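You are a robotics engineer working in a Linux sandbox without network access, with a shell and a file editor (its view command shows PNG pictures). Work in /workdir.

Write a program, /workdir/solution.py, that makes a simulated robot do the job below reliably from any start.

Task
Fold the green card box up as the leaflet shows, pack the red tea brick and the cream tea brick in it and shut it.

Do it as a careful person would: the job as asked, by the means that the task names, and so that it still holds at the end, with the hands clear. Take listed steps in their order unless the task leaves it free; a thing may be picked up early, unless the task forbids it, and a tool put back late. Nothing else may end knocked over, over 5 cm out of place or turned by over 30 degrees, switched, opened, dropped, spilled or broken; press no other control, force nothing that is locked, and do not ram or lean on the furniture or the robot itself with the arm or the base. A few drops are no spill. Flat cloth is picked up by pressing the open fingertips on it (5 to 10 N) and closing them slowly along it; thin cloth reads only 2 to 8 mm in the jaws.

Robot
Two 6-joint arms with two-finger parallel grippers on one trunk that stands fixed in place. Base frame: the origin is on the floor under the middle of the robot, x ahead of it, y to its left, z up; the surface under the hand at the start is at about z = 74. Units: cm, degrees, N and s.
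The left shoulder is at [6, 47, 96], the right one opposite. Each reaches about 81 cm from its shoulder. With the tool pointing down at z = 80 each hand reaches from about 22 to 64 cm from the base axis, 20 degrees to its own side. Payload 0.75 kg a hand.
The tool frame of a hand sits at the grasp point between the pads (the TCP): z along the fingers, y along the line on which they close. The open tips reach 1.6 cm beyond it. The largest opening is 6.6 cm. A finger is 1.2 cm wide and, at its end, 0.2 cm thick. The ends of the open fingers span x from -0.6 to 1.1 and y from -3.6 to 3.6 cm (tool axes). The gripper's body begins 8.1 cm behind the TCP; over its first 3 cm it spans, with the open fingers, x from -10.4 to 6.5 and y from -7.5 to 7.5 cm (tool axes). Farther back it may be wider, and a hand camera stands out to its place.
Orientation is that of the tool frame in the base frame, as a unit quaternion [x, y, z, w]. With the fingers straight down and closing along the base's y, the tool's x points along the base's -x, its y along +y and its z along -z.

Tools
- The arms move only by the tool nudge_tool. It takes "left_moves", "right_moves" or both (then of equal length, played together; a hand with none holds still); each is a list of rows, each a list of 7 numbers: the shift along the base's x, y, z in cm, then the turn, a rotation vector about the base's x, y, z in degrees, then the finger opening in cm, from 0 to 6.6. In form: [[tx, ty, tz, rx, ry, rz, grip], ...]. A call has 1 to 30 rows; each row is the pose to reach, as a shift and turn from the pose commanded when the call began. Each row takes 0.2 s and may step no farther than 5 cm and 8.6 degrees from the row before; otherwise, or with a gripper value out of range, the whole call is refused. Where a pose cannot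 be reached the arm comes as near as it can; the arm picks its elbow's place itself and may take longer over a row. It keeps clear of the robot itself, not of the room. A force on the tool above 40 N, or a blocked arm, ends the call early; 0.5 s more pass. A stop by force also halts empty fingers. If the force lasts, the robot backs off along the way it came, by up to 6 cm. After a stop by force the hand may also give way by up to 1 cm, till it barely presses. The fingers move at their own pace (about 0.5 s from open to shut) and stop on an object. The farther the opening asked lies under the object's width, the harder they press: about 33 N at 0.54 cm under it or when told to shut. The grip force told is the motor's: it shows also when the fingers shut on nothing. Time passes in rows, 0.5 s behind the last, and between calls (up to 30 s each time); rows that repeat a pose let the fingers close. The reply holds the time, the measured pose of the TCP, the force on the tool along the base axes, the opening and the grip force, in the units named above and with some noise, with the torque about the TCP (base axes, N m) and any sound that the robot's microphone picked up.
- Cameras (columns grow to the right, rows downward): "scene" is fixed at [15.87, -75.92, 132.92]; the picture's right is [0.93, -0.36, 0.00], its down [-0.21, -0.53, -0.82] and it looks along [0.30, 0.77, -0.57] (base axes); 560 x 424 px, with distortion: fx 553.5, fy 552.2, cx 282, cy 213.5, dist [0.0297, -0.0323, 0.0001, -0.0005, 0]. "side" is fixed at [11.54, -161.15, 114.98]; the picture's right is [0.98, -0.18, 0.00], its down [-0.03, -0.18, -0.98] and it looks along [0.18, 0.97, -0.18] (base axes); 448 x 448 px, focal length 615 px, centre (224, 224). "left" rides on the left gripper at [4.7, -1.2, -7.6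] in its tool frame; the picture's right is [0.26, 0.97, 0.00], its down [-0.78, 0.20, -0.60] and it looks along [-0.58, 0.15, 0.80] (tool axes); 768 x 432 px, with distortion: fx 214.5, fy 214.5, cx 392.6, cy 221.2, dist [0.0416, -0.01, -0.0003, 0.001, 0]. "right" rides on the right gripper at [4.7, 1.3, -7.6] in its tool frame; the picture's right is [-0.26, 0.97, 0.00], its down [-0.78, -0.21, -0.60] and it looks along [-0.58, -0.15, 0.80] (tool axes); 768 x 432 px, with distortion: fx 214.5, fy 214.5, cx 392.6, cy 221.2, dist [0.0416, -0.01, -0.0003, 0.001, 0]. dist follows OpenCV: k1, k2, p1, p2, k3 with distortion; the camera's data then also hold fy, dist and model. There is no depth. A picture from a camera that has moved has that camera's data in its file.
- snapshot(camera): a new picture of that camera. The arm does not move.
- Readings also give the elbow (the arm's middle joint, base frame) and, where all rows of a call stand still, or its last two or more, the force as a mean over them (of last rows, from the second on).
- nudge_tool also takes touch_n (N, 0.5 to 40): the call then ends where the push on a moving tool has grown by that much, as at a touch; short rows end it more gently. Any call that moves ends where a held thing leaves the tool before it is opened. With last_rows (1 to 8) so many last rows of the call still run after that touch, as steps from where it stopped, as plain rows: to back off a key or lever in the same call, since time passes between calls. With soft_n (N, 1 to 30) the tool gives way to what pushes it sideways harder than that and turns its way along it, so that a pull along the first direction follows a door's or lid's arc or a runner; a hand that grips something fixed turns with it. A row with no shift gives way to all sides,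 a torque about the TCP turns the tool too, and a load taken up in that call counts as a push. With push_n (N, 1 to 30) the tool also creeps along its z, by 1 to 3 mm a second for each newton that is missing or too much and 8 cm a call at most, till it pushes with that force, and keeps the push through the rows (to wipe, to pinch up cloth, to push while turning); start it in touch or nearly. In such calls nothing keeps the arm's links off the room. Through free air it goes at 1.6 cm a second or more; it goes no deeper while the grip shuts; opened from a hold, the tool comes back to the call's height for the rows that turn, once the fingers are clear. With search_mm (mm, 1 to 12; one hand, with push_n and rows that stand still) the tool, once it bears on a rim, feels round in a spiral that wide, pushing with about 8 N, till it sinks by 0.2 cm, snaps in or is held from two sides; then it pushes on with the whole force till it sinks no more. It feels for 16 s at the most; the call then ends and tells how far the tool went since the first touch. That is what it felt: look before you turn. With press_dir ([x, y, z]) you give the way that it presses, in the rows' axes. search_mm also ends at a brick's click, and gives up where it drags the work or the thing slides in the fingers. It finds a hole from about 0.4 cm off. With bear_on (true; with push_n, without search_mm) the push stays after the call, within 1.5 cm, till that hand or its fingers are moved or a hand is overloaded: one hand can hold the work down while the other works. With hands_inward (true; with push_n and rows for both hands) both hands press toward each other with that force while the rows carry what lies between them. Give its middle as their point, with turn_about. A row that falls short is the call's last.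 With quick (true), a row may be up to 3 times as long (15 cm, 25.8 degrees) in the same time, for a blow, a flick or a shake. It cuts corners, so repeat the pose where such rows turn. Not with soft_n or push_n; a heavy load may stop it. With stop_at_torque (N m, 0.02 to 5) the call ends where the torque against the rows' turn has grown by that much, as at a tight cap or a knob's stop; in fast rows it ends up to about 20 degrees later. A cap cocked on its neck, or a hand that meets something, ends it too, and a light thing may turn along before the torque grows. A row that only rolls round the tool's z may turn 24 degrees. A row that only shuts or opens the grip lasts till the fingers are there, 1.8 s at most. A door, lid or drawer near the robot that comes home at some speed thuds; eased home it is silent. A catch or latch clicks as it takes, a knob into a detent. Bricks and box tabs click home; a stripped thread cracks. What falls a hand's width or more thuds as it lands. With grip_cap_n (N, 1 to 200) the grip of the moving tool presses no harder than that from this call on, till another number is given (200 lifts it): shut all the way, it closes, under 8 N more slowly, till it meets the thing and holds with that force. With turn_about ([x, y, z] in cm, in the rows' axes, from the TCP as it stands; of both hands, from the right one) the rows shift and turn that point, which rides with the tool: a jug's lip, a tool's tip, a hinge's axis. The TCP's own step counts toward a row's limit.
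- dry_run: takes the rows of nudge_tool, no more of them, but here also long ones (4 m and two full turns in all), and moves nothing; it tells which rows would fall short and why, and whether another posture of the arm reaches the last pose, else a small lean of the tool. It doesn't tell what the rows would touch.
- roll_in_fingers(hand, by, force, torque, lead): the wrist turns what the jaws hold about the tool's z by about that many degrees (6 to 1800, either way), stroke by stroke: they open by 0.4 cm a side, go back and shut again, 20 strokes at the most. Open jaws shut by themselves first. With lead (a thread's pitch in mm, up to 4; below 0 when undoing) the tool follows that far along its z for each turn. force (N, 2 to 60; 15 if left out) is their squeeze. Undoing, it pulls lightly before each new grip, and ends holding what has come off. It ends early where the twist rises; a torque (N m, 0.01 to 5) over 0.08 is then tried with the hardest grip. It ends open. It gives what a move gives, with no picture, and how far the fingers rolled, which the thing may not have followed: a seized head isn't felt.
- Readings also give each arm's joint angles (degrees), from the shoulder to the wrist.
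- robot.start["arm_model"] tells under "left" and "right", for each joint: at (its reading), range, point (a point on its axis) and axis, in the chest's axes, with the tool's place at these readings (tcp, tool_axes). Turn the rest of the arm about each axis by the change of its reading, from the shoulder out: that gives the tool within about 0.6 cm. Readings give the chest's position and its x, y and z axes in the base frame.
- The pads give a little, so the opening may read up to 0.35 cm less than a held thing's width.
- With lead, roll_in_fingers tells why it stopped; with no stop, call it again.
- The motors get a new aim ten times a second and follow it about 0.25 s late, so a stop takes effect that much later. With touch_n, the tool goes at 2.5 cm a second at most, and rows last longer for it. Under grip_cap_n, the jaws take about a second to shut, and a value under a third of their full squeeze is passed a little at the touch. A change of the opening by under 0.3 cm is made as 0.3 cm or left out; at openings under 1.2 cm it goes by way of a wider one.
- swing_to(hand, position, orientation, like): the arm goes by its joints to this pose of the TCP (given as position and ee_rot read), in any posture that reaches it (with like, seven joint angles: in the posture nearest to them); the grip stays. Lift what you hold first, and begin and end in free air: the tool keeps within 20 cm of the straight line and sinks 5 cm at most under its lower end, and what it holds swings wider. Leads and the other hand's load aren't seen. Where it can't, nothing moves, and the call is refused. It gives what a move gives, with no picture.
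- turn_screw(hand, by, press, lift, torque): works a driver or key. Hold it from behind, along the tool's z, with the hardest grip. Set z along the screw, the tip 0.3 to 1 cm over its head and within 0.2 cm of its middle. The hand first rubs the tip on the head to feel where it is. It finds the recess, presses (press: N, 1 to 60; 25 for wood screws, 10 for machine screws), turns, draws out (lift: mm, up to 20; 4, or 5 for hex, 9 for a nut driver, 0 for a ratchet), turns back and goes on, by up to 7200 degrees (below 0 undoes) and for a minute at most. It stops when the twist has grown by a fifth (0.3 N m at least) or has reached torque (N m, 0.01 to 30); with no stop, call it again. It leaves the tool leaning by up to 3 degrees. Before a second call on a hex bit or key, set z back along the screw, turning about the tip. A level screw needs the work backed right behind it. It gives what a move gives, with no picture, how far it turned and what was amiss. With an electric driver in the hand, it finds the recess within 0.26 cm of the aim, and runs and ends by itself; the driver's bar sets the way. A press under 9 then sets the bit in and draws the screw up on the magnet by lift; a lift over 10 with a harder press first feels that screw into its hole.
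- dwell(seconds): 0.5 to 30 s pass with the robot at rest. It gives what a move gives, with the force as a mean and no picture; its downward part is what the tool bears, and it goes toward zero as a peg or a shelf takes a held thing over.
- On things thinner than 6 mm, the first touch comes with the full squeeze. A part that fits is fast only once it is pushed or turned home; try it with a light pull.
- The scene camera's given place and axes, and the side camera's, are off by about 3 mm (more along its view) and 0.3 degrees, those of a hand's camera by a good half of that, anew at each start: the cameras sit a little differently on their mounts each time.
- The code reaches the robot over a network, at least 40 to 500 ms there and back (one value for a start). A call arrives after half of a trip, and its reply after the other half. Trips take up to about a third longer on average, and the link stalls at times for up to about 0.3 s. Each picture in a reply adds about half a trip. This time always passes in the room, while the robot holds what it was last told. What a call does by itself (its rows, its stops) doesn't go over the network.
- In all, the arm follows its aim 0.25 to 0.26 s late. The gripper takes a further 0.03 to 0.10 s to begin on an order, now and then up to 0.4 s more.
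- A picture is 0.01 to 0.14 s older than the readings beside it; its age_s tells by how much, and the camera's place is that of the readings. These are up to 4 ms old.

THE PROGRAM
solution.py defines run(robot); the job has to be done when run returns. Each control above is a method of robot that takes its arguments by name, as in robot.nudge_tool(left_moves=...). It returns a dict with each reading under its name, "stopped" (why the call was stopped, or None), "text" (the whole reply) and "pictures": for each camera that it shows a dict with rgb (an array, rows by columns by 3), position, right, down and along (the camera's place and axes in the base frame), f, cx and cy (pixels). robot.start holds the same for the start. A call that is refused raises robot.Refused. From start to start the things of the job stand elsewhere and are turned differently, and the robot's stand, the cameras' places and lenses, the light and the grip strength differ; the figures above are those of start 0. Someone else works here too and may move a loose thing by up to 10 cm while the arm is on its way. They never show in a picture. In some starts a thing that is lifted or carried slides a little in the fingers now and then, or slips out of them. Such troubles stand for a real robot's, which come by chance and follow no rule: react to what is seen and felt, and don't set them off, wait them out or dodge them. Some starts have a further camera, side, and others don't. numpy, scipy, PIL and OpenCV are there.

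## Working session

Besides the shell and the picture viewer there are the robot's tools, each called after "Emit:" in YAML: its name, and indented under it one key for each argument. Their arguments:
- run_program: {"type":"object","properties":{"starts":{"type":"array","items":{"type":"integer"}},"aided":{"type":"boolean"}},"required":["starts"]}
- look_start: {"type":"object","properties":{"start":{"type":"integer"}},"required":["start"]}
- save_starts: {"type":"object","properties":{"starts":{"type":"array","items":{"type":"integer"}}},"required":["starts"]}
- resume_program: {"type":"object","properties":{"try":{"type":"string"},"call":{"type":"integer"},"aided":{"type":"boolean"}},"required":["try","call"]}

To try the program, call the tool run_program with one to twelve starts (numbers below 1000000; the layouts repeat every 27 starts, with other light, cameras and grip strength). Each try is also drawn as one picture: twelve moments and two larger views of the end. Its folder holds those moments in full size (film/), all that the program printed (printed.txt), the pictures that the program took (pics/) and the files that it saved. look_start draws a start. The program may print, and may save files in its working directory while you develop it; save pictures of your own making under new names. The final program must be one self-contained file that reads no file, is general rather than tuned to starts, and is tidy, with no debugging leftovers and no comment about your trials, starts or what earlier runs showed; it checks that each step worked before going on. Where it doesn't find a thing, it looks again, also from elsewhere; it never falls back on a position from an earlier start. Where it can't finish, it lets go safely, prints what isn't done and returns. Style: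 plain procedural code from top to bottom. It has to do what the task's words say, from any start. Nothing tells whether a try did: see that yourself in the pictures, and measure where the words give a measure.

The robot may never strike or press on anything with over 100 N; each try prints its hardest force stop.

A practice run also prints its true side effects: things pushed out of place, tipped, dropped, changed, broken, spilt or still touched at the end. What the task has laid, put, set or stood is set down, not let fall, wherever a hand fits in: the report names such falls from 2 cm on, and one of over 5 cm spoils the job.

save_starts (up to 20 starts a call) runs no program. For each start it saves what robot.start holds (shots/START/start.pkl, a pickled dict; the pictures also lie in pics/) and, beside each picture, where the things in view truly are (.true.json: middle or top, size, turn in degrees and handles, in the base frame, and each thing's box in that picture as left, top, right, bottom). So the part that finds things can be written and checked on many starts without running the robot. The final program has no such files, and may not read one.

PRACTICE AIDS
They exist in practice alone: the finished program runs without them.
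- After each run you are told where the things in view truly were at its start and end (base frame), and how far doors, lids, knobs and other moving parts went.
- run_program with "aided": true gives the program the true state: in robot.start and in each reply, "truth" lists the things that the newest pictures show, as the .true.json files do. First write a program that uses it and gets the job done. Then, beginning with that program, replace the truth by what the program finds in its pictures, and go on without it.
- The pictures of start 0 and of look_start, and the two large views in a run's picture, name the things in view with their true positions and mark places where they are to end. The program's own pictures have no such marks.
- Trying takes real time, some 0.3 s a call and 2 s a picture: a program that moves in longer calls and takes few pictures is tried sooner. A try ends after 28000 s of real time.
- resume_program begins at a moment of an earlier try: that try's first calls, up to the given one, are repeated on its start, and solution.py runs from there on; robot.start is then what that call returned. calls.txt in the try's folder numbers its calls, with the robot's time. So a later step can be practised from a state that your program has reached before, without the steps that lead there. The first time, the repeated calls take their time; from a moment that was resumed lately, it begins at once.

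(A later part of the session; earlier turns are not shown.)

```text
truly, at the start (base frame, cm): green card box middle [40.8, 4.6, 74.1], turned 5.0 degrees; tea brick middle [28.0, -24.4, 74.8], turned -153.0 degrees; green card box inside top [40.8, 4.8, 74.3], turned 5.0 degrees; tea brick middle [41.2, -28.7, 74.8], turned 58.0 degrees; green card box left back ear middle [30.3, 12.6, 74.1], turned to 0.0 degrees (shut 90.0, open 0.0); green card box left side middle [31.1, 3.7, 74.1], turned to 0.0 degrees (shut 90.0, open 0.0); green card box back wall middle [39.9, 13.5, 74.1], turned to -0.0 degrees (shut 90.0, open 0.0); green card box left lid wing middle [30.4, 21.4, 74.1], turned to 0.0 degrees (shut 90.0, open 0.0); green card box lid middle [39.1, 22.0, 74.1], turned to 0.0 degrees (shut 90.0, open 0.0); green card box left front ear middle [32.0, -5.4, 74.1], turned to -0.0 degrees (shut 90.0, open 0.0); green card box front wall middle [41.7, -4.3, 74.1], turned to -0.0 degrees (shut 90.0, open 0.0); green card box right back ear middle [49.6, 14.4, 74.1], turned to 0.0 degrees (shut 90.0, open 0.0); green card box right side middle [50.5, 5.5, 74.1], turned to 0.0 degrees (shut 90.0, open 0.0); green card box inner wall middle [42.1, -9.0, 74.1], turned to 0.0 degrees (shut 90.0, open 0.0); green card box wall top middle [41.9, -6.7, 74.1], turned to -0.0 degrees (shut 90.0, open 0.0); green card box right lid wing middle [47.8, 23.0, 74.1], turned to 0.0 degrees (shut 90.0, open 0.0)
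truly, at the end (base frame, cm): green card box middle [43.1, 6.2, 74.1], turned 19.0 degrees; tea brick middle [42.0, 9.8, 75.1], turned -162.0 degrees; green card box inside top [43.1, 6.3, 74.3], turned 19.0 degrees; tea brick middle [43.4, 4.3, 75.1], turned -163.0 degrees; green card box left back ear middle [36.0, 10.7, 76.2], turned to 89.3 degrees (shut 90.0, open 0.0); green card box back wall middle [40.9, 12.8, 76.2], turned to 87.0 degrees (shut 90.0, open 0.0); green card box right back ear middle [46.1, 14.1, 76.2], turned to 89.3 degrees (shut 90.0, open 0.0); green card box lid middle [42.9, 6.9, 78.2], turned to 93.5 degrees (shut 90.0, open 0.0); green card box left lid wing middle [36.2, 4.4, 76.7], turned to 93.2 degrees (shut 90.0, open 0.0); green card box left side middle [35.8, 3.7, 76.2], turned to 89.6 degrees (shut 90.0, open 0.0); green card box right lid wing middle [49.7, 8.9, 76.7], turned to 93.0 degrees (shut 90.0, open 0.0); green card box right side middle [50.4, 8.6, 76.2], turned to 89.6 degrees (shut 90.0, open 0.0); green card box left front ear middle [40.4, -1.7, 76.2], turned to 89.5 degrees (shut 90.0, open 0.0); green card box wall top middle [45.2, -0.1, 78.3], turned to 81.2 degrees (shut 90.0, open 0.0); green card box lid flap middle [45.0, 0.7, 76.5], turned to 85.9 degrees (shut 90.0, open 0.0); green card box inner wall middle [45.1, 0.3, 76.3], turned to 97.7 degrees (shut 90.0, open 0.0)
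truly, parts that move: green card box left back ear turns from 90 (shut) to 0 (open) degrees: 0 at the start, -1.2 to 147.4 on the way, 89.3 at the end; green card box left side turns from 90 (shut) to 0 (open) degrees: 0 at the start, 0 to 134.8 on the way, 89.6 at the end; green card box back wall turns from 90 (shut) to 0 (open) degrees: -0 at the start, -1 to 90.8 on the way, 87 at the end; green card box left lid wing turns from 90 (shut) to 0 (open) degrees: 0 at the start, 0 to 157 on the way, 93.2 at the end; green card box lid turns from 90 (shut) to 0 (open) degrees: 0 at the start, -0.4 to 93.5 on the way, 93.5 at the end; green card box left front ear turns from 90 (shut) to 0 (open) degrees: -0 at the start, -1.2 to 141 on the way, 89.5 at the end; green card box front wall turns from 90 (shut) to 0 (open) degrees: -0 at the start, -1.5 to 91 on the way, 89.3 at the end; green card box right back ear turns from 90 (shut) to 0 (open) degrees: 0 at the start, -7.8 to 146.6 on the way, 89.3 at the end

start 68: the program ran to its end; ended at 2104 s after 1048 calls; force stops 0; side effects: none; picture: runs/080_start68/film.png
truly, at the start (base frame, cm): green card box middle [36.4, -0.9, 74.1], turned -14.0 degrees; tea brick middle [30.7, -26.0, 74.8], turned 25.0 degrees; green card box inside top [36.5, -0.7, 74.3], turned -14.0 degrees; tea brick middle [48.4, -27.4, 74.8], turned 7.0 degrees; green card box back wall middle [38.5, 7.8, 74.1], turned to -0.0 degrees (shut 90.0, open 0.0); green card box left side middle [27.0, 1.4, 74.1], turned to 0.0 degrees (shut 90.0, open 0.0); green card box front wall middle [34.3, -9.6, 74.1], turned to -0.0 degrees (shut 90.0, open 0.0); green card box left back ear middle [29.1, 10.0, 74.1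], turned to 0.0 degrees (shut 90.0, open 0.0); green card box right side middle [45.9, -3.2, 74.1], turned to 0.0 degrees (shut 90.0, open 0.0); green card box wall top middle [33.8, -11.9, 74.1], turned to -0.0 degrees (shut 90.0, open 0.0); green card box right back ear middle [47.9, 5.5, 74.1], turned to 0.0 degrees (shut 90.0, open 0.0); green card box left front ear middle [24.9, -7.5, 74.1], turned to -0.0 degrees (shut 90.0, open 0.0); green card box inner wall middle [33.2, -14.2, 74.1], turned to 0.0 degrees (shut 90.0, open 0.0); green card box right front ear middle [43.7, -12.0, 74.1], turned to -0.0 degrees (shut 90.0, open 0.0); green card box lid middle [40.5, 16.1, 74.1], turned to 0.0 degrees (shut 90.0, open 0.0); green card box left lid wing middle [32.1, 18.3, 74.1], turned to 0.0 degrees (shut 90.0, open 0.0)
truly, at the end (base frame, cm): green card box middle [43.7, 5.3, 74.1], turned 17.0 degrees; tea brick middle [42.3, 8.9, 75.1], turned 17.0 degrees; green card box inside top [43.7, 5.5, 74.3], turned 17.0 degrees; tea brick middle [44.3, 3.4, 75.1], turned 18.0 degrees; green card box left back ear middle [36.7, 10.1, 76.2], turned to 89.3 degrees (shut 90.0, open 0.0); green card box back wall middle [41.7, 12.0, 76.2], turned to 86.8 degrees (shut 90.0, open 0.0); green card box right back ear middle [46.9, 13.2, 76.2], turned to 89.3 degrees (shut 90.0, open 0.0); green card box lid middle [43.5, 6.0, 78.4], turned to 91.6 degrees (shut 90.0, open 0.0); green card box left lid wing middle [36.8, 3.6, 76.9], turned to 92.3 degrees (shut 90.0, open 0.0); green card box left side middle [36.4, 3.1, 76.2], turned to 89.6 degrees (shut 90.0, open 0.0); green card box right lid wing middle [50.4, 7.9, 76.9], turned to 91.5 degrees (shut 90.0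, open 0.0); green card box left front ear middle [40.8, -2.5, 76.2], turned to 89.5 degrees (shut 90.0, open 0.0); green card box right side middle [51.1, 7.6, 76.2], turned to 89.6 degrees (shut 90.0, open 0.0); green card box wall top middle [45.7, -1.0, 78.3], turned to 80.2 degrees (shut 90.0, open 0.0); green card box front wall middle [45.8, -1.3, 76.2], turned to 89.4 degrees (shut 90.0, open 0.0); green card box lid flap middle [45.5, -0.2, 77.0], turned to 87.4 degrees (shut 90.0, open 0.0)
truly, parts that move: green card box back wall turns from 90 (shut) to 0 (open) degrees: -0 at the start, -1 to 90.9 on the way, 86.8 at the end; green card box left side turns from 90 (shut) to 0 (open) degrees: 0 at the start, 0 to 137.3 on the way, 89.6 at the end; green card box front wall turns from 90 (shut) to 0 (open) degrees: -0 at the start, -2.1 to 91.7 on the way, 89.4 at the end; green card box left back ear turns from 90 (shut) to 0 (open) degrees: 0 at the start, -6.1 to 147.1 on the way, 89.3 at the end; green card box right side turns from 90 (shut) to 0 (open) degrees: 0 at the start, 0 to 134.8 on the way, 89.6 at the end; green card box wall top turns from 90 (shut) to 0 (open) degrees: -0 at the start, -0.2 to 102.7 on the way, 80.2 at the end; green card box right back ear turns from 90 (shut) to 0 (open) degrees: 0 at the start, -1.1 to 146.2 on the way, 89.3 at the end; green card box left front ear turns from 90 (shut) to 0 (open) degrees: -0 at the start, -6.2 to 139.7 on the way, 89.5 at the end
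```

```bash
cd /workdir && cat runs/080_start61/log.txt | cut -c1-200; cat src/75_bricks.py
```

```text
== mark find the things call 0
#14 r 135/203 at(32.4,14.7,-33)
#16 r 172/234
#19 r 120/146 d(-0.2,0.1,-0.3)
#22 l 237/290 d(0.3,-0.1,-0.5)
#24 l 189/255
#27 l 243/269
#30 brick red 0.74 [ 57.7 -13.    8. ] d(0.1,-0.7,0)
#32 brick cream 0.68 [55.9 -1.2 21. ] d(0.3,-0.6,-1)
== mark make room call 32
carry cream [55.9 -1.2 21. ] -> [ 62.   -20.    25.76] right (-1, 32, -8) 0.5
#34 brick cream 0.56 [56.1 -1.2 21. ] d(0.5,-0.6,-1)
grasp 4.44
brought back
#46 brick cream 0.55 [56.2 -1.6 21. ] d(0.5,-0.6,-1)
carry cream [56.2 -1.6 21. ] -> [ 62.   -20.    25.76] right (-1, 32, -8) 0.5
#48 brick cream 0.50 [56.2 -1.6 21. ] d(0.5,-0.6,-1)
grasp 4.38
brought back
#60 brick cream 0.53 [56.5 -1.3 21. ] d(0.6,-0.6,0)
carry cream [56.55 -1.25 21.  ] -> [ 62.   -20.    25.76] right (-1, 32, -8) 0.4
#62 brick cream 0.54 [56.5 -1.3 21. ] d(0.6,-0.6,0)
grasp 0.0
JAM 68 the cream brick is in the way the brick is not in the jaws
#73 l 190/214
#76 brick cream 0.58 [55.   1.5 20. ] d(0.3,-0.5,0)
drag cream [-4 -2  0] left
#85 brick cream 0.71 [51.2 -1.4 20. ] d(0.3,-0.6,0)
carry cream [51.2  -1.35 20.  ] -> [ 62.   -20.    25.76] right (-1, 25, 0) 1.1
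#87 brick cream 0.62 [51.3 -1.4 19. ] d(0.4,-0.6,-1)
grasp 4.34
brought back
#101 brick cream 0.59 [51.3 -1.5 19. ] d(0.5,-0.6,0)
Stopped: the cream brick is in the way. Not done: make room, fold the sides up, fold the ears in, make the front wall, fold the wings and the flap, raise the back wall, pack the red brick, pack the cr
# ---------------------------------------------------------------- the tea bricks

BEDS = {'red': -2.9, 'cream': 2.2}  # where the bricks' middles go along u
OVER_WALL = 5.8  # how high a brick is lifted to go in


def spot_brick(hand, colour, middle):
    """Seeks a brick near some place with a hand's camera, from where that is."""
    view = take(hand)
    for half in (3, 13):
        score, *place = find_brick(view, colour, find_brick(view, colour, middle, half, 0.25)[1:3], 1, 0.1)
        report_brick(colour, score, place)  # dev
        if score > 0.45:
            BRICKS[colour] = np.array(place)
            return True
    return False


def seek_brick(colour, views=()):
    """Picks what looks like a brick in pictures of the whole table, and makes sure of it from close by."""
    BRICKS.pop(colour, None)
    for attempt in range(2):
        guesses = [find_brick(view, colour, (50, 0), 40, 0.25) for view in (views if views and not attempt else overview())]
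        for _, x, y, _ in sorted(guesses, key=lambda guess: -guess[0]):
            place = np.array([x, y, TABLE])
            hand = min(HANDS, key=lambda hand: np.linalg.norm(place - ARM[hand]['shoulder']))
            park(other(hand))
            for pose in itertools.islice(viewpoints(hand, place, 20), 1 + attempt):
                travel(hand, *pose)
                if spot_brick(hand, colour, place):
                    return
    raise GiveUp(f'the {colour} brick is not to be seen')


def on_brick(brick, style, grip, lift=0.0):
    """Tool pose with the fingers on the long sides of a brick (x, y, angle) that is some way above the table."""
    flip, tilt, lean = style
    M = across(heading(brick[2] - 90), lean, (flip, tilt))
    height = 0.4 + corner((flip, tilt)) + abs(np.sin(lean * RAD)) * max(grip, BRICK[1]) / 2
    return np.array([*brick[:2], TABLE + height + lift]) - M @ TIP, M, grip


def brick_outline(brick):
    return np.array(block(np.linspace(-4.5, 4.5, 5), (-2.2, 0, 2.2), [0])) @ turn(EZ * brick[2]).T + [*brick[:2], TABLE]


def carry_path(brick, goal):
    """Places for a brick on its way to a goal, round the lid if that stands up in between."""
    card, f = raised_card(), np.linspace(0, 1, 11)[:, None]
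    high = card[card[:, 2] > TABLE + 5.5]
    vias = np.vstack([(brick + goal)[:2] / 2, np.array(block(range(24, 66, 3), range(-30, 45, 3), [0]))[:, :2]])
    legs = np.stack([np.linspace(brick[:2], vias, 6), np.linspace(vias, goal[:2], 6)]).reshape(12, -1, 2)
    clear = (np.linalg.norm(legs[:, :, None] - high[::3, :2], axis=3) - np.minimum(high[::3, 2] - TABLE, 12)).min(2, initial=9)
    clear = np.minimum(clear, gap_to_leaflet(np.c_[legs.reshape(-1, 2), np.full(12 * len(vias), TABLE + 12)]).reshape(12, -1) - 9)
    lengths = np.linalg.norm(vias - brick[:2], axis=1), np.linalg.norm(vias - goal[:2], axis=1)
    k = np.argmin(sum(lengths) + 30 * np.maximum(min(clear[0, 0], clear[-1, 0], 0) - clear.min(0), 0))
    stops = [0, (lengths[0][k] + 1e-6) / (lengths[0][k] + lengths[1][k] + 2e-6), 1]
    return np.hstack([np.interp(f, stops, [brick[0], vias[k, 0], goal[0]]), np.interp(f, stops, [brick[1], vias[k, 1], goal[1]])])


def carry_way(path, angles, style, lift, grip=0.0):
    """Tool poses from where a brick lies to over its goal: low at first, and at a lift for the last 17 cm."""
    heights = np.interp(np.linalg.norm(path - path[-1], axis=1), (18, 23), (lift, min(lift, 2.2)))
    return [on_brick([*path[0], angles[0]], style, grip)] + [
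        on_brick([*place, angle], (*style[:2], lean), grip, height)
        for place, angle, lean, height in zip(path, np.linspace(*angles, len(path)), np.linspace(style[2], 0, len(path)), heights)]


def plan_carry(hand, brick, goal, lift):
    """The room there is for carrying a brick to a goal, the brick's pose as it is to be taken, and the style."""
    best, path, card = (-np.inf, None, None), carry_path(brick, goal), raised_card()
    card = card[card[:, 2] > TABLE + 5.5]
    for tilt, lean in sorted(itertools.product((0, 10, -10, 18, -18, 25, -25, 32, -32, 38, -38), (0, 8, -8, 14, -14)),
                             key=lambda way: abs(way[0]) + 2.5 * abs(way[1])):
        cost = 0.0007 * tilt ** 2 + 0.03 * abs(lean)
        for flip, half_turn in itertools.product((1, -1), (0, 180)):
            start, style = np.array([*brick[:2], goal[2] + wrap(brick[2] + half_turn - goal[2])]), (flip, tilt, lean)
            most = min(1.5, *(margin(hand, [pose]) / 2 for pose in (on_brick(start, style, 6.6), on_brick(goal, (flip, tilt, 0), 0))))
            if most - cost > best[0]:
                way = carry_way(path, (start[2], goal[2]), style, lift, 5) + [on_brick(goal, (flip, tilt, 0), 5)]
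                most = min(most, room(hand, way[::3]), *(gap_to_hand(pose, card) - 0.5 for pose in way))
                best = max(best, (most - cost, start, style), key=lambda plan: plan[0])
    return best


def best_carry(brick, goal, lift):
    return max([(*plan_carry(hand, brick, goal, lift), hand) for hand in HANDS], key=lambda plan: plan[0])


def take_brick(colour, hand, brick, style):
    """Makes sure of a brick's place from above and takes it by its long sides. Gives that place."""
    park(other(hand))
    travel(hand, *on_brick(brick, style, 6.6, 6))
    if not spot_brick(hand, colour, brick):
        seek_brick(colour)
    change = BRICKS[colour] - brick
    change[2] = wrap(2 * change[2]) / 2
    if apart(change, 0) > 2.5:
        raise Jam('the brick has been moved')
    brick = brick + change
    if not is_at(hand, on_brick(brick, style, 6.6, 6)):
        travel(hand, *on_brick(brick, style, 6.6, 6))
    go(hand, *on_brick(brick, style, 6.6, 2.5))
    settle(hand, 0.25)
    if not comes_down(hand, on_brick(brick, style, 6.6), 0.8):
        raise Jam('a finger has landed on something')
    go(hand, grip=0, grip_cap_n=20)
    print(f'grasp {opening(hand)}')  # dev
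    if not 3.8 < opening(hand) < 4.9:
        raise Jam('the brick is not in the jaws')
    return brick


def comes_down(hand, pose, within, **options):
    go(hand, *pose, pace=0.8, **options)
    return tool(hand)[0][2] < pose[0][2] + within


def carry(colour, goal, lift, under):
    """Sets a brick down at a goal, on something of some thickness; where it meets something, it is brought back."""
    _, brick, style, hand = best_carry(BRICKS[colour], goal, lift)
    print(f'carry {colour} {brick} -> {goal} {hand} {style} {_:.1f}')  # dev
    brick = take_brick(colour, hand, brick, style)
    way, upright = carry_way(carry_path(brick, goal), (brick[2], goal[2]), style, lift), (*style[:2], 0)
    follow(hand, way[1:], carrying=True)
    settle(hand, 0.15)
    if opening(hand) < 3.8:
        raise Jam('the brick has slipped out')
    if (comes_down(hand, on_brick(goal, upright, 0, lift / 2), 0.7, carrying=True)
            and comes_down(hand, on_brick(goal, upright, 0, under), 1.2, push=-EZ * 2, carrying=True)):
        style = upright
    else:
        print('brought back')  # dev
        follow(hand, way[::-1], push=(0, 0, 0), carrying=True)
        goal = brick
    go(hand, grip=BRICK[1] + 0.6, grip_cap_n=200, push=(0, 0, 0))
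    BRICKS[colour] = goal
    go(hand, *on_brick(goal, style, BRICK[1] + 0.6, 7), pace=1.0)
    go(hand, grip=6.6)
    if not spot_brick(hand, colour, goal):
        seek_brick(colour)


def can_lie(brick, colour, card):
    """Whether a brick can lie at a place: well on the table, and clear of some card and of all other things."""
    points = brick_outline(brick)
    return (on_table(points).min() > 1 and gap_to_things(points, colour) > 2 and gap_to_brick(brick, card) > 2
            and np.linalg.norm(NOW['floor'] - brick[:2], axis=1).min() > 5)


def draw_near(colour, takers):
    """Draws a brick along the table to where one of some hands can take it, if there is such a place."""
    brick, card = BRICKS[colour], outline_points(X)[::4]
    spot = np.array([*brick[:2], TABLE + BRICK[2]])

    def gap(step):
        return min(gap_to_brick(brick + step, card), gap_to_things(brick_outline(brick + step), colour))

    for step in sorted(np.array(block(range(-12, 13, 2), range(-20, 21, 2), [0])), key=np.linalg.norm)[2:]:
        if (can_lie(brick + step, colour, card) and min(gap(step * f) for f in (0.25, 0.5, 0.75)) > min(gap(0) - 0.1, 1)
                and any(plan_carry(hand, brick + step, brick + step, 1.5)[0] > 0.8 for hand in takers)):
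            spare, way, hand = best_pressing(spot, spot + step * 1.1)
            if spare > 0:
                print(f'drag {colour} {step} {hand}')  # dev
                drag(hand, way)
                BRICKS[colour] = brick + step
                find_again(colour)
                return True
    return False


def find_again(colour):
    """Looks at the place where a brick should be, and all over the table if it is not there."""
    place = np.array([*BRICKS[colour][:2], TABLE])
    hand = min(HANDS, key=lambda hand: np.linalg.norm(place - ARM[hand]['shoulder']))
    park(other(hand))
    for pose in itertools.islice(viewpoints(hand, place, 20), 2):
        travel(hand, *pose)
        if spot_brick(hand, colour, place):
            return
    seek_brick(colour)


def working_ground():
    """Points of the card, with its sides up, on its way to the usual pose, and of a finger in front of it there."""
    states = [np.r_[pose, state_with({'side+': 85, 'side-': 85})[3:]] for pose in np.linspace(X[:3], USUAL, 7)[1:]]
    return np.vstack([outline_points(state)[::6] for state in states] + [with_box_at(USUAL, at, 18, 0, 0)])


def move_aside(colour):
    """Sets a brick down out of the way of the folding, or draws it to where the right hand can do that."""
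    brick, card = BRICKS[colour], np.vstack([working_ground(), outline_points(X)[::6]])
    takers = [hand for hand in HANDS if plan_carry(hand, brick, brick, 1.5)[0] > 0.1]
    for x, y, _ in sorted(block(range(28, 64, 2), range(-38, 40, 2), [0]), key=lambda place: np.hypot(*(place - brick)[:2])):
        for hand in takers:
            goal = np.array([x, y, own_way(hand, np.array([x, y, 0]))])
            if (np.hypot(*(goal - ARM[hand]['shoulder'])[:2]) < 63 and gap_to_brick(goal, card) > 3
                    and can_lie(goal, colour, card) and plan_carry(hand, brick, goal, 2.4)[0] > 0.1):
                return carry(colour, goal, 2.4, 0)
    if 'right' in takers or not draw_near(colour, ['right']):
        NOW['left lying'].add(colour)


def clear_ground():
    NOW['left lying'] = set()
    for colour in sorted(BRICKS, key=lambda colour: BRICKS[colour][1]):
        till(lambda: colour in NOW['left lying'] or gap_to_brick(BRICKS[colour], working_ground()) > 1.5,
             lambda: move_aside(colour), 5, f'the {colour} brick is in the way', lambda: find_again(colour))


def bed(colour):
    return np.array([*at(BEDS[colour], 0, 0)[:2], X[2] + 90])


def is_packed(colour):
    u, v, _ = ((brick_outline(BRICKS[colour]) - at(0, 0, 0)) @ turn(EZ * X[2])).T
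    return abs(u.mean() - BEDS[colour]) < 1.2 and u.max() < 5.3 and np.abs(v).max() < 6.8


def put_in(colour):
    if best_carry(BRICKS[colour], BRICKS[colour], 1.5)[0] < 0.3 and draw_near(colour, HANDS):
        return
    arrange(lambda: best_carry(BRICKS[colour], bed(colour), OVER_WALL)[0], (44, 5, -58))
    hand = best_carry(BRICKS[colour], bed(colour), OVER_WALL)[3]
    park(other(hand))
    look(hand, False)
    if best_carry(BRICKS[colour], bed(colour), OVER_WALL)[0] > -0.2:
        carry(colour, bed(colour), OVER_WALL, CARD)
        look(hand, False)


def pack_brick(colour):
    find_again(colour)
    till(lambda: is_packed(colour), lambda: put_in(colour), 7, f'the {colour} brick is not in the box',
         lambda: find_again(colour))
    del BRICKS[colour]
```

```bash
cd /workdir && cat src/45_room.py src/65_carry.py src/90_run.py
```

```text
# ---------------------------------------------------------------- keeping clear

PLATE = np.array([17.0, 83.0])  # how far ahead and how high the robot's own stand reaches
BODY = np.array([[(-1.5, -4.0, -8.1), (3.0, 4.0, -4.5)], [(-3.0, -7.5, -11.0), (3.0, 7.5, -8.1)],
                 [(-3.0, -4.0, -23.0), (3.0, 4.0, -11.0)], [(-10.4, -2.5, -14.5), (-3.0, 2.5, -8.6)],
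                 [(3.0, -2.8, -12.0), (6.5, 2.8, -7.4)]])
BODY_POINTS = np.array([point for low, high in BODY for point in block(*np.linspace(low, high, 3).T)])
SHUT_FINGERS = np.array([[(-0.5, -1.0, -1.0), (1.4, 1.0, 0.5)], [(-1.0, -1.8, -3.0), (2.1, 1.8, -1.0)],
                         [(-1.4, -2.5, -8.1), (3.0, 2.5, -3.0)]])
TIP = np.array([0.35, 0.0, 1.74])  # the fingers' ends in tool axes, when shut
BRICK = np.array([9.0, 4.4, 1.7])


def other(hand):
    return HANDS[1 - HANDS.index(hand)]


def tip_of(side, grip):
    """The end of one finger's inner face, in tool axes."""
    return TIP + EY * side * grip / 2


def tips(way):
    return np.array([p + M @ tip_of(side, grip) for p, M, grip in way for side in (1, -1)])


def gap_to_hand(pose, points, fingers=True):
    """How far the nearest of some points is from a gripper's body, or from that and its fingers."""
    boxes = np.vstack([BODY, SHUT_FINGERS + np.outer((-1, 1), EY) * pose[2] / 2]) if fingers else BODY
    local = ((points - pose[0]) @ pose[1])[:, None]
    return np.linalg.norm(local - np.clip(local, boxes[:, 0], boxes[:, 1]), axis=2).min(initial=99)


def gap_to_brick(brick, points):
    """How far the nearest of some points is from a brick on the table."""
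    local = np.abs((points - [*brick[:2], TABLE]) @ turn(EZ * brick[2]))
    return np.linalg.norm(np.maximum(local - BRICK * [0.5, 0.5, 1], 0), axis=1).min()


def gap_to_things(points, but=None):
    """How far the nearest of some points is from the leaflet and the bricks."""
    return min([gap_to_leaflet(points).min()] + [gap_to_brick(BRICKS[colour], points) for colour in BRICKS if colour != but])


def raised_card(angles=()):
    """Points along the edges of the card that stand up from the table, with some creases at other angles."""
    points = outline_points(state_with(angles))[::3]
    return points[points[:, 2] > TABLE + 1]


def forearm(hand, pose):
    return np.linspace(*chain(hand, joints(hand, *pose[:2]))[3][2:4], 7)


def gap_between(hand, pose, other_pose):
    """How far apart the two arms are."""
    poses = {hand: pose, other(hand): other_pose}
    bodies = [np.vstack([poses[name][0] + BODY_POINTS @ poses[name][1].T, tips([poses[name]])]) for name in HANDS]
    links = [forearm(name, poses[name]) for name in HANDS]
    return min(np.linalg.norm(links[0][:, None] - links[1], axis=2).min() - 7,
               *(min(gap_to_hand(poses[name], bodies[1 - k], False), gap_to_hand(poses[name], links[1 - k], False) - 3.5)
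                 for k, name in enumerate(HANDS)))


def gaps_to_fixtures(way):
    """What a way has to spare toward the robot's stand, the table and the leaflet."""
    points = np.vstack([p + BODY_POINTS @ M.T for p, M, _ in way])
    return [np.linalg.norm(np.maximum(points[:, ::2] - PLATE, 0), axis=1).min() - 2.2, points[:, 2].min() - TABLE - 0.8,
            gap_to_leaflet(np.vstack([points, tips(way)])).min() - 1.5]


def room(hand, way, other_way=()):
    """What a way of (place, axes, opening) has to spare, in cm or in pairs of degrees; below 0 it will not do."""
    spare = [margin(hand, way) / 2, *gaps_to_fixtures(way)]
    if min(spare) > 0:
        spare += [gap_between(hand, pose, other_pose) - 2.5 for pose in way for other_pose in other_way]
    return min(spare)


def gaps(hand, pose, card):
    """What a pose in free air has to spare toward each kind of thing."""
    return np.array([*gaps_to_fixtures([pose]), gap_between(hand, pose, aimed(other(hand))) - 2.5,
                     gap_to_hand(pose, card) - 1.5, tips([pose])[:, 2].min() - TABLE - 3])
# ---------------------------------------------------------------- moving the box

USUAL = np.array([40, 7, -55.0])  # a pose of the box at which both arms reach it well
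STANDS = np.array(block(range(32, 53, 2), range(-5, 20, 2), range(-105, -34, 5)), float)


def apart(a, b):
    """How unlike two poses of the box are, in cm."""
    return np.linalg.norm((np.array(a) - b) * [1, 1, 0.22], axis=-1)


def with_box_at(pose, function, *arguments):
    """What a function would give if the box stood at another pose."""
    own = X[:3].copy()
    X[:3] = pose
    result = function(*arguments)
    X[:3] = own
    return result


def footing():
    """What the box has to spare toward other things, the table's edge and the robot's stand."""
    points = outline_points(X)[::4]
    return min(gap_to_things(points) - 1.5, on_table(at(-4.5, 0, 0)) - 4, points[:, 0].min() - 12,
               points[points[:, 2] > TABLE + 3, 0].min(initial=99) - PLATE[0] - 1.5)


def route(goal):
    """Poses through which the box can slide to a goal without touching anything, if there are such."""
    start, least = X[:3].copy(), min(footing(), 0) - 0.1
    f = np.linspace(0, 1, int(max(np.linalg.norm((goal - start)[:2]) / 1.5, abs(goal[2] - start[2]) / 5)) + 3)[:, None]
    for aside in sorted(block((0, -3, 3, -7, 7), (0, -3, 3, -7, 7), (0, -12, 12)), key=lambda aside: apart(aside, 0)):
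        poses = start + (goal - start) * f + np.sin(np.pi * f) * aside
        if all(with_box_at(pose, footing) > least for pose in poses):
            return poses


def on_side(name, style, radius=2.1, grip=0.0):
    return astride(name, style, X[ANGLE[name]], radius, grip)


def plan_slide(poses):
    """The room there is for sliding the box through some poses, and the style, hand and side that have most."""
    poses = poses[np.linspace(0, len(poses) - 1, 6).astype(int)]
    plans = [(*best_style(hand, lambda style: [with_box_at(pose, on_side, name, style) for pose in poses]), hand, name)
             for hand in HANDS for name in ('side-', 'side+') if X[ANGLE[name]] > 60]
    return max(plans, key=lambda plan: plan[0])


def slide(goal):
    """Takes the box by a raised side and slides it toward a goal, as far as one grip allows."""
    poses = route(goal)
    while poses is not None and len(poses) > 2 and plan_slide(poses)[0] < 0:
        poses = poses[:-2]
    if poses is None or len(poses) < 3:
        raise GiveUp('the box cannot be moved to where the hands reach it')
    _, style, hand, name = plan_slide(poses)
    print(f'slide {X[:3]} -> {poses[-1]} {hand} {name} {style}')  # dev
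    park(other(hand))
    approach(hand, lambda: on_side(name, style, 7.5, 2.6))
    poses = poses + np.linspace(1, 0, len(poses))[:, None] * (X[:3] - poses[0])
    go(hand, *on_side(name, style, 5.2, 2.6))
    settle(hand, 0.3)
    go(hand, *on_side(name, style, grip=2.6))
    go(hand, grip=0)
    follow(hand, [with_box_at(pose, on_side, name, style) for pose in poses[1:]])
    X[:3] = poses[-1]
    go(hand, grip=2.6)
    go(hand, *on_side(name, style, 7.5, 2.6), pace=2.0)
    look(hand)


def best_pressing(spot, goal):
    """The room there is for pressing on a spot and drawing it to a goal, the two tool poses, and the hand."""
    plans = []
    for hand, tilt, roll in itertools.product(HANDS, range(0, 41, 4), (0, 160, -160)):
        M = leaning(own_way(hand, spot), tilt, roll)
        way = [(p - M @ TIP + EZ * corner((1, tilt)), M, 2.5) for p in (spot, goal)]
        plans.append((min(room(hand, way + [drawn_back(way[0], 2, 4)]), 1.5) - 0.01 * tilt, way, hand))
    return max(plans, key=lambda plan: plan[0])


def drag(hand, way):
    """Presses the fingertips on a flat thing and draws it along."""
    park(other(hand))
    travel(hand, *drawn_back(way[0], 2, 4))
    ARM[hand]['spot'] = TIP
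    go(hand, *way[0], push=-EZ * 7)
    go(hand, *way[1], push=-EZ * 7 + unit(way[1][0] - way[0][0]) * 2, pace=1.0)
    go(hand, push=(0, 0, 0), rest=0)
    go(hand, *drawn_back(way[1], 2, 4))


def drag_card(need):
    """Draws the card, which has no raised side yet, to a place near by where a step has more room, if there is one."""
    best, way, spot = min(need() + 0.4, 1.1) if need() > 0 else -np.inf, None, at(-3, 0, CARD)
    least = min(footing(), 0.5) - 0.1
    for step in sorted(np.array(block(range(-14, 15, 2), range(-14, 15, 2), [0])), key=np.linalg.norm)[1:]:
        cost = 0.03 * np.linalg.norm(step)
        if 1.1 - cost > best and all(with_box_at(X[:3] + step * f, footing) > least for f in (0.5, 1)):
            there = min(with_box_at(X[:3] + step, need), 1.1)
            spare, pressed, hand = best_pressing(spot, spot + step * 1.1) if there - cost > max(best, -0.3) else (0, None, None)
            if spare > 0:
                best, way = there - cost, (hand, pressed, step)
    if way:
        print(f'drag card {way[2]} {way[0]}')  # dev
        drag(*way[:2])
        X[:3] += way[2]
        doubt(slice(0, 3), (1, 1, 3))
        look(way[0], False)
    return bool(way)


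def arrange(need, usual, leeway=np.inf):
    """Unless a step has room as it is, moves the box to a pose where it has, as near as can be to the usual one."""
    for _ in range(5):
        if max(X[ANGLE['side+']], X[ANGLE['side-']]) <= 60:
            if drag_card(need):
                continue
            break
        spare = need()
        best, goal = (min(spare + 0.3, 1) - 0.06 * max(apart(X[:3], usual) - leeway, 0) if spare > 0 else -np.inf), None
        for pose in STANDS[np.argsort(apart(STANDS, usual))]:
            cost = 0.15 + 0.06 * apart(pose, usual)
            if 1 - cost <= best:
                break
            if apart(pose, X[:3]) > 2.5 and with_box_at(pose, footing) > 0.5:
                there = with_box_at(pose, need)
                if there > 0.3 and min(there, 1) - cost > best and route(pose) is not None:
                    best, goal = min(there, 1) - cost, pose
        if goal is None:
            break
        slide(goal)
    if need() < 0:
        raise GiveUp('there is no place for the box where the hands have room')
# ---------------------------------------------------------------- the job

def fold_lid_edges():
    """Folds the wings and the flap in while the lid still lies on the table; the flap is to stay springy."""
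    for name in sorted(('wing+', 'wing-'), key=lambda name: -plan_strip(name)[0]):
        fold_strip(name, 163, 92)
    fold_strip('flap', 100, 46)


def run(robot):
    begin(robot)
    steps = [('find the things', survey), ('make room', clear_ground), ('fold the sides up', fold_sides),
             ('fold the ears in', fold_ears), ('make the front wall', fold_front),
             ('fold the wings and the flap', fold_lid_edges),
             ('raise the back wall', lambda: till(lambda: X[ANGLE['back']] > 38, raise_back, 4, 'the back wall is not up')),
             ('pack the red brick', lambda: pack_brick('red')), ('pack the cream brick', lambda: pack_brick('cream')),
             ('shut the lid', lambda: till(is_shut, shut, 4, 'the lid does not stay shut'))]
    steps = dev_steps(steps)  # dev
    try:
        while steps:
            mark(steps[0][0])  # dev
            steps[0][1]()
            del steps[0]
    except (GiveUp, Jam, robot.Refused) as trouble:
        print(f'Stopped: {trouble}. Not done: {", ".join(name for name, _ in steps)}.')
    back_off()
```

```bash
cd /workdir && cat dev/trace.py | head -30; python3 dev/trace.py 80_61 right 35 45; sed -n 35,46p runs/080_start61/calls.txt | cut -c1-250
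```

```text
import sys; sys.path.insert(0,'/workdir/dev')
import h; from h import *
# trace.py RUN hand first last : fingertips after each move
run,hand,a,b=sys.argv[1],sys.argv[2],int(sys.argv[3]),int(sys.argv[4])
for name,n,st in read(run,'marks.pkl'):
    if a<=n<=b and not isinstance(name,str):
        set_state(st); r=NOW['reply']; B=turn(EZ*X[2]).T; p,M=tool(hand); am=aimed(hand)
        print(n,'tips',local(fingertip(hand,1)),local(fingertip(hand,-1)),'miss',B@(p-am[0]),'push',(B@ARM[hand]['push']).round(0),'F',(B@r[hand+'_ft_force']).round(0),'g',r[hand+'_grip_width'],(r['stopped'] or '')[:30])
35 tips [25.32  1.71  4.33] [30.65 -2.09  3.41] miss [-0.22  0.05  0.24] push [0. 0. 0.] F [-1. -4.  1.] g 6.61 
36 tips [25.52  1.63  3.98] [30.83 -2.19  3.  ] miss [ 0.   -0.03 -0.13] push [0. 0. 0.] F [ -2. -10.   1.] g 6.61 
37 tips [25.62  1.55  1.56] [30.93 -2.27  0.6 ] miss [ 0.1  -0.11 -0.04] push [0. 0. 0.] F [-2. -7.  1.] g 6.61 
38 tips [26.68  1.    1.47] [30.24 -1.58  0.82] miss [ 0.28 -0.05  0.02] push [0. 0. 0.] F [-1. -6.  2.] g 4.44 
39 tips [ 41.3  -11.47   3.14] [ 45.11 -13.75   3.13] miss [-0.24  0.1   0.07] push [0. 0. 0.] F [ 3.  7. -1.] g 4.44 
40 tips [ 41.52 -11.52   3.16] [ 45.33 -13.74   3.16] miss [-0.02  0.08  0.09] push [0. 0. 0.] F [ 2.  4. -0.] g 4.41 
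41 tips [ 41.96 -11.4    2.63] [ 45.69 -13.62   2.61] miss [0.37 0.18 0.75] push [0. 0. 0.] F [-5. -6. 10.] g 4.34 
42 tips [26.77  0.86  1.4 ] [30.26 -1.65  0.8 ] miss [ 0.32 -0.15  0.13] push [0. 0. 0.] F [-2. -9.  4.] g 4.34 
43 tips [26.49  1.05  1.26] [30.54 -1.87  0.56] miss [ 0.32 -0.16 -0.06] push [0. 0. 0.] F [-1. -5.  2.] g 5.04 
44 tips [26.39  1.04  7.77] [30.45 -1.87  7.09] miss [ 0.23 -0.15 -0.58] push [0. 0. 0.] F [ 1. -1. -2.] g 5.04 
45 tips [25.66  1.55  8.06] [31.01 -2.23  7.14] miss [ 0.16 -0.09 -0.41] push [0. 0. 0.] F [-0.  2. -3.] g 6.61 
35 103.0 s nudge_tool
36 104.9 s nudge_tool
37 106.8 s nudge_tool
38 108.7 s nudge_tool
39 114.2 s nudge_tool
40 116.2 s nudge_tool
41 117.7 s nudge_tool
42 123.4 s nudge_tool
43 124.7 s nudge_tool
44 127.5 s nudge_tool
45 129.0 s nudge_tool
46 129.4 s snapshot
```

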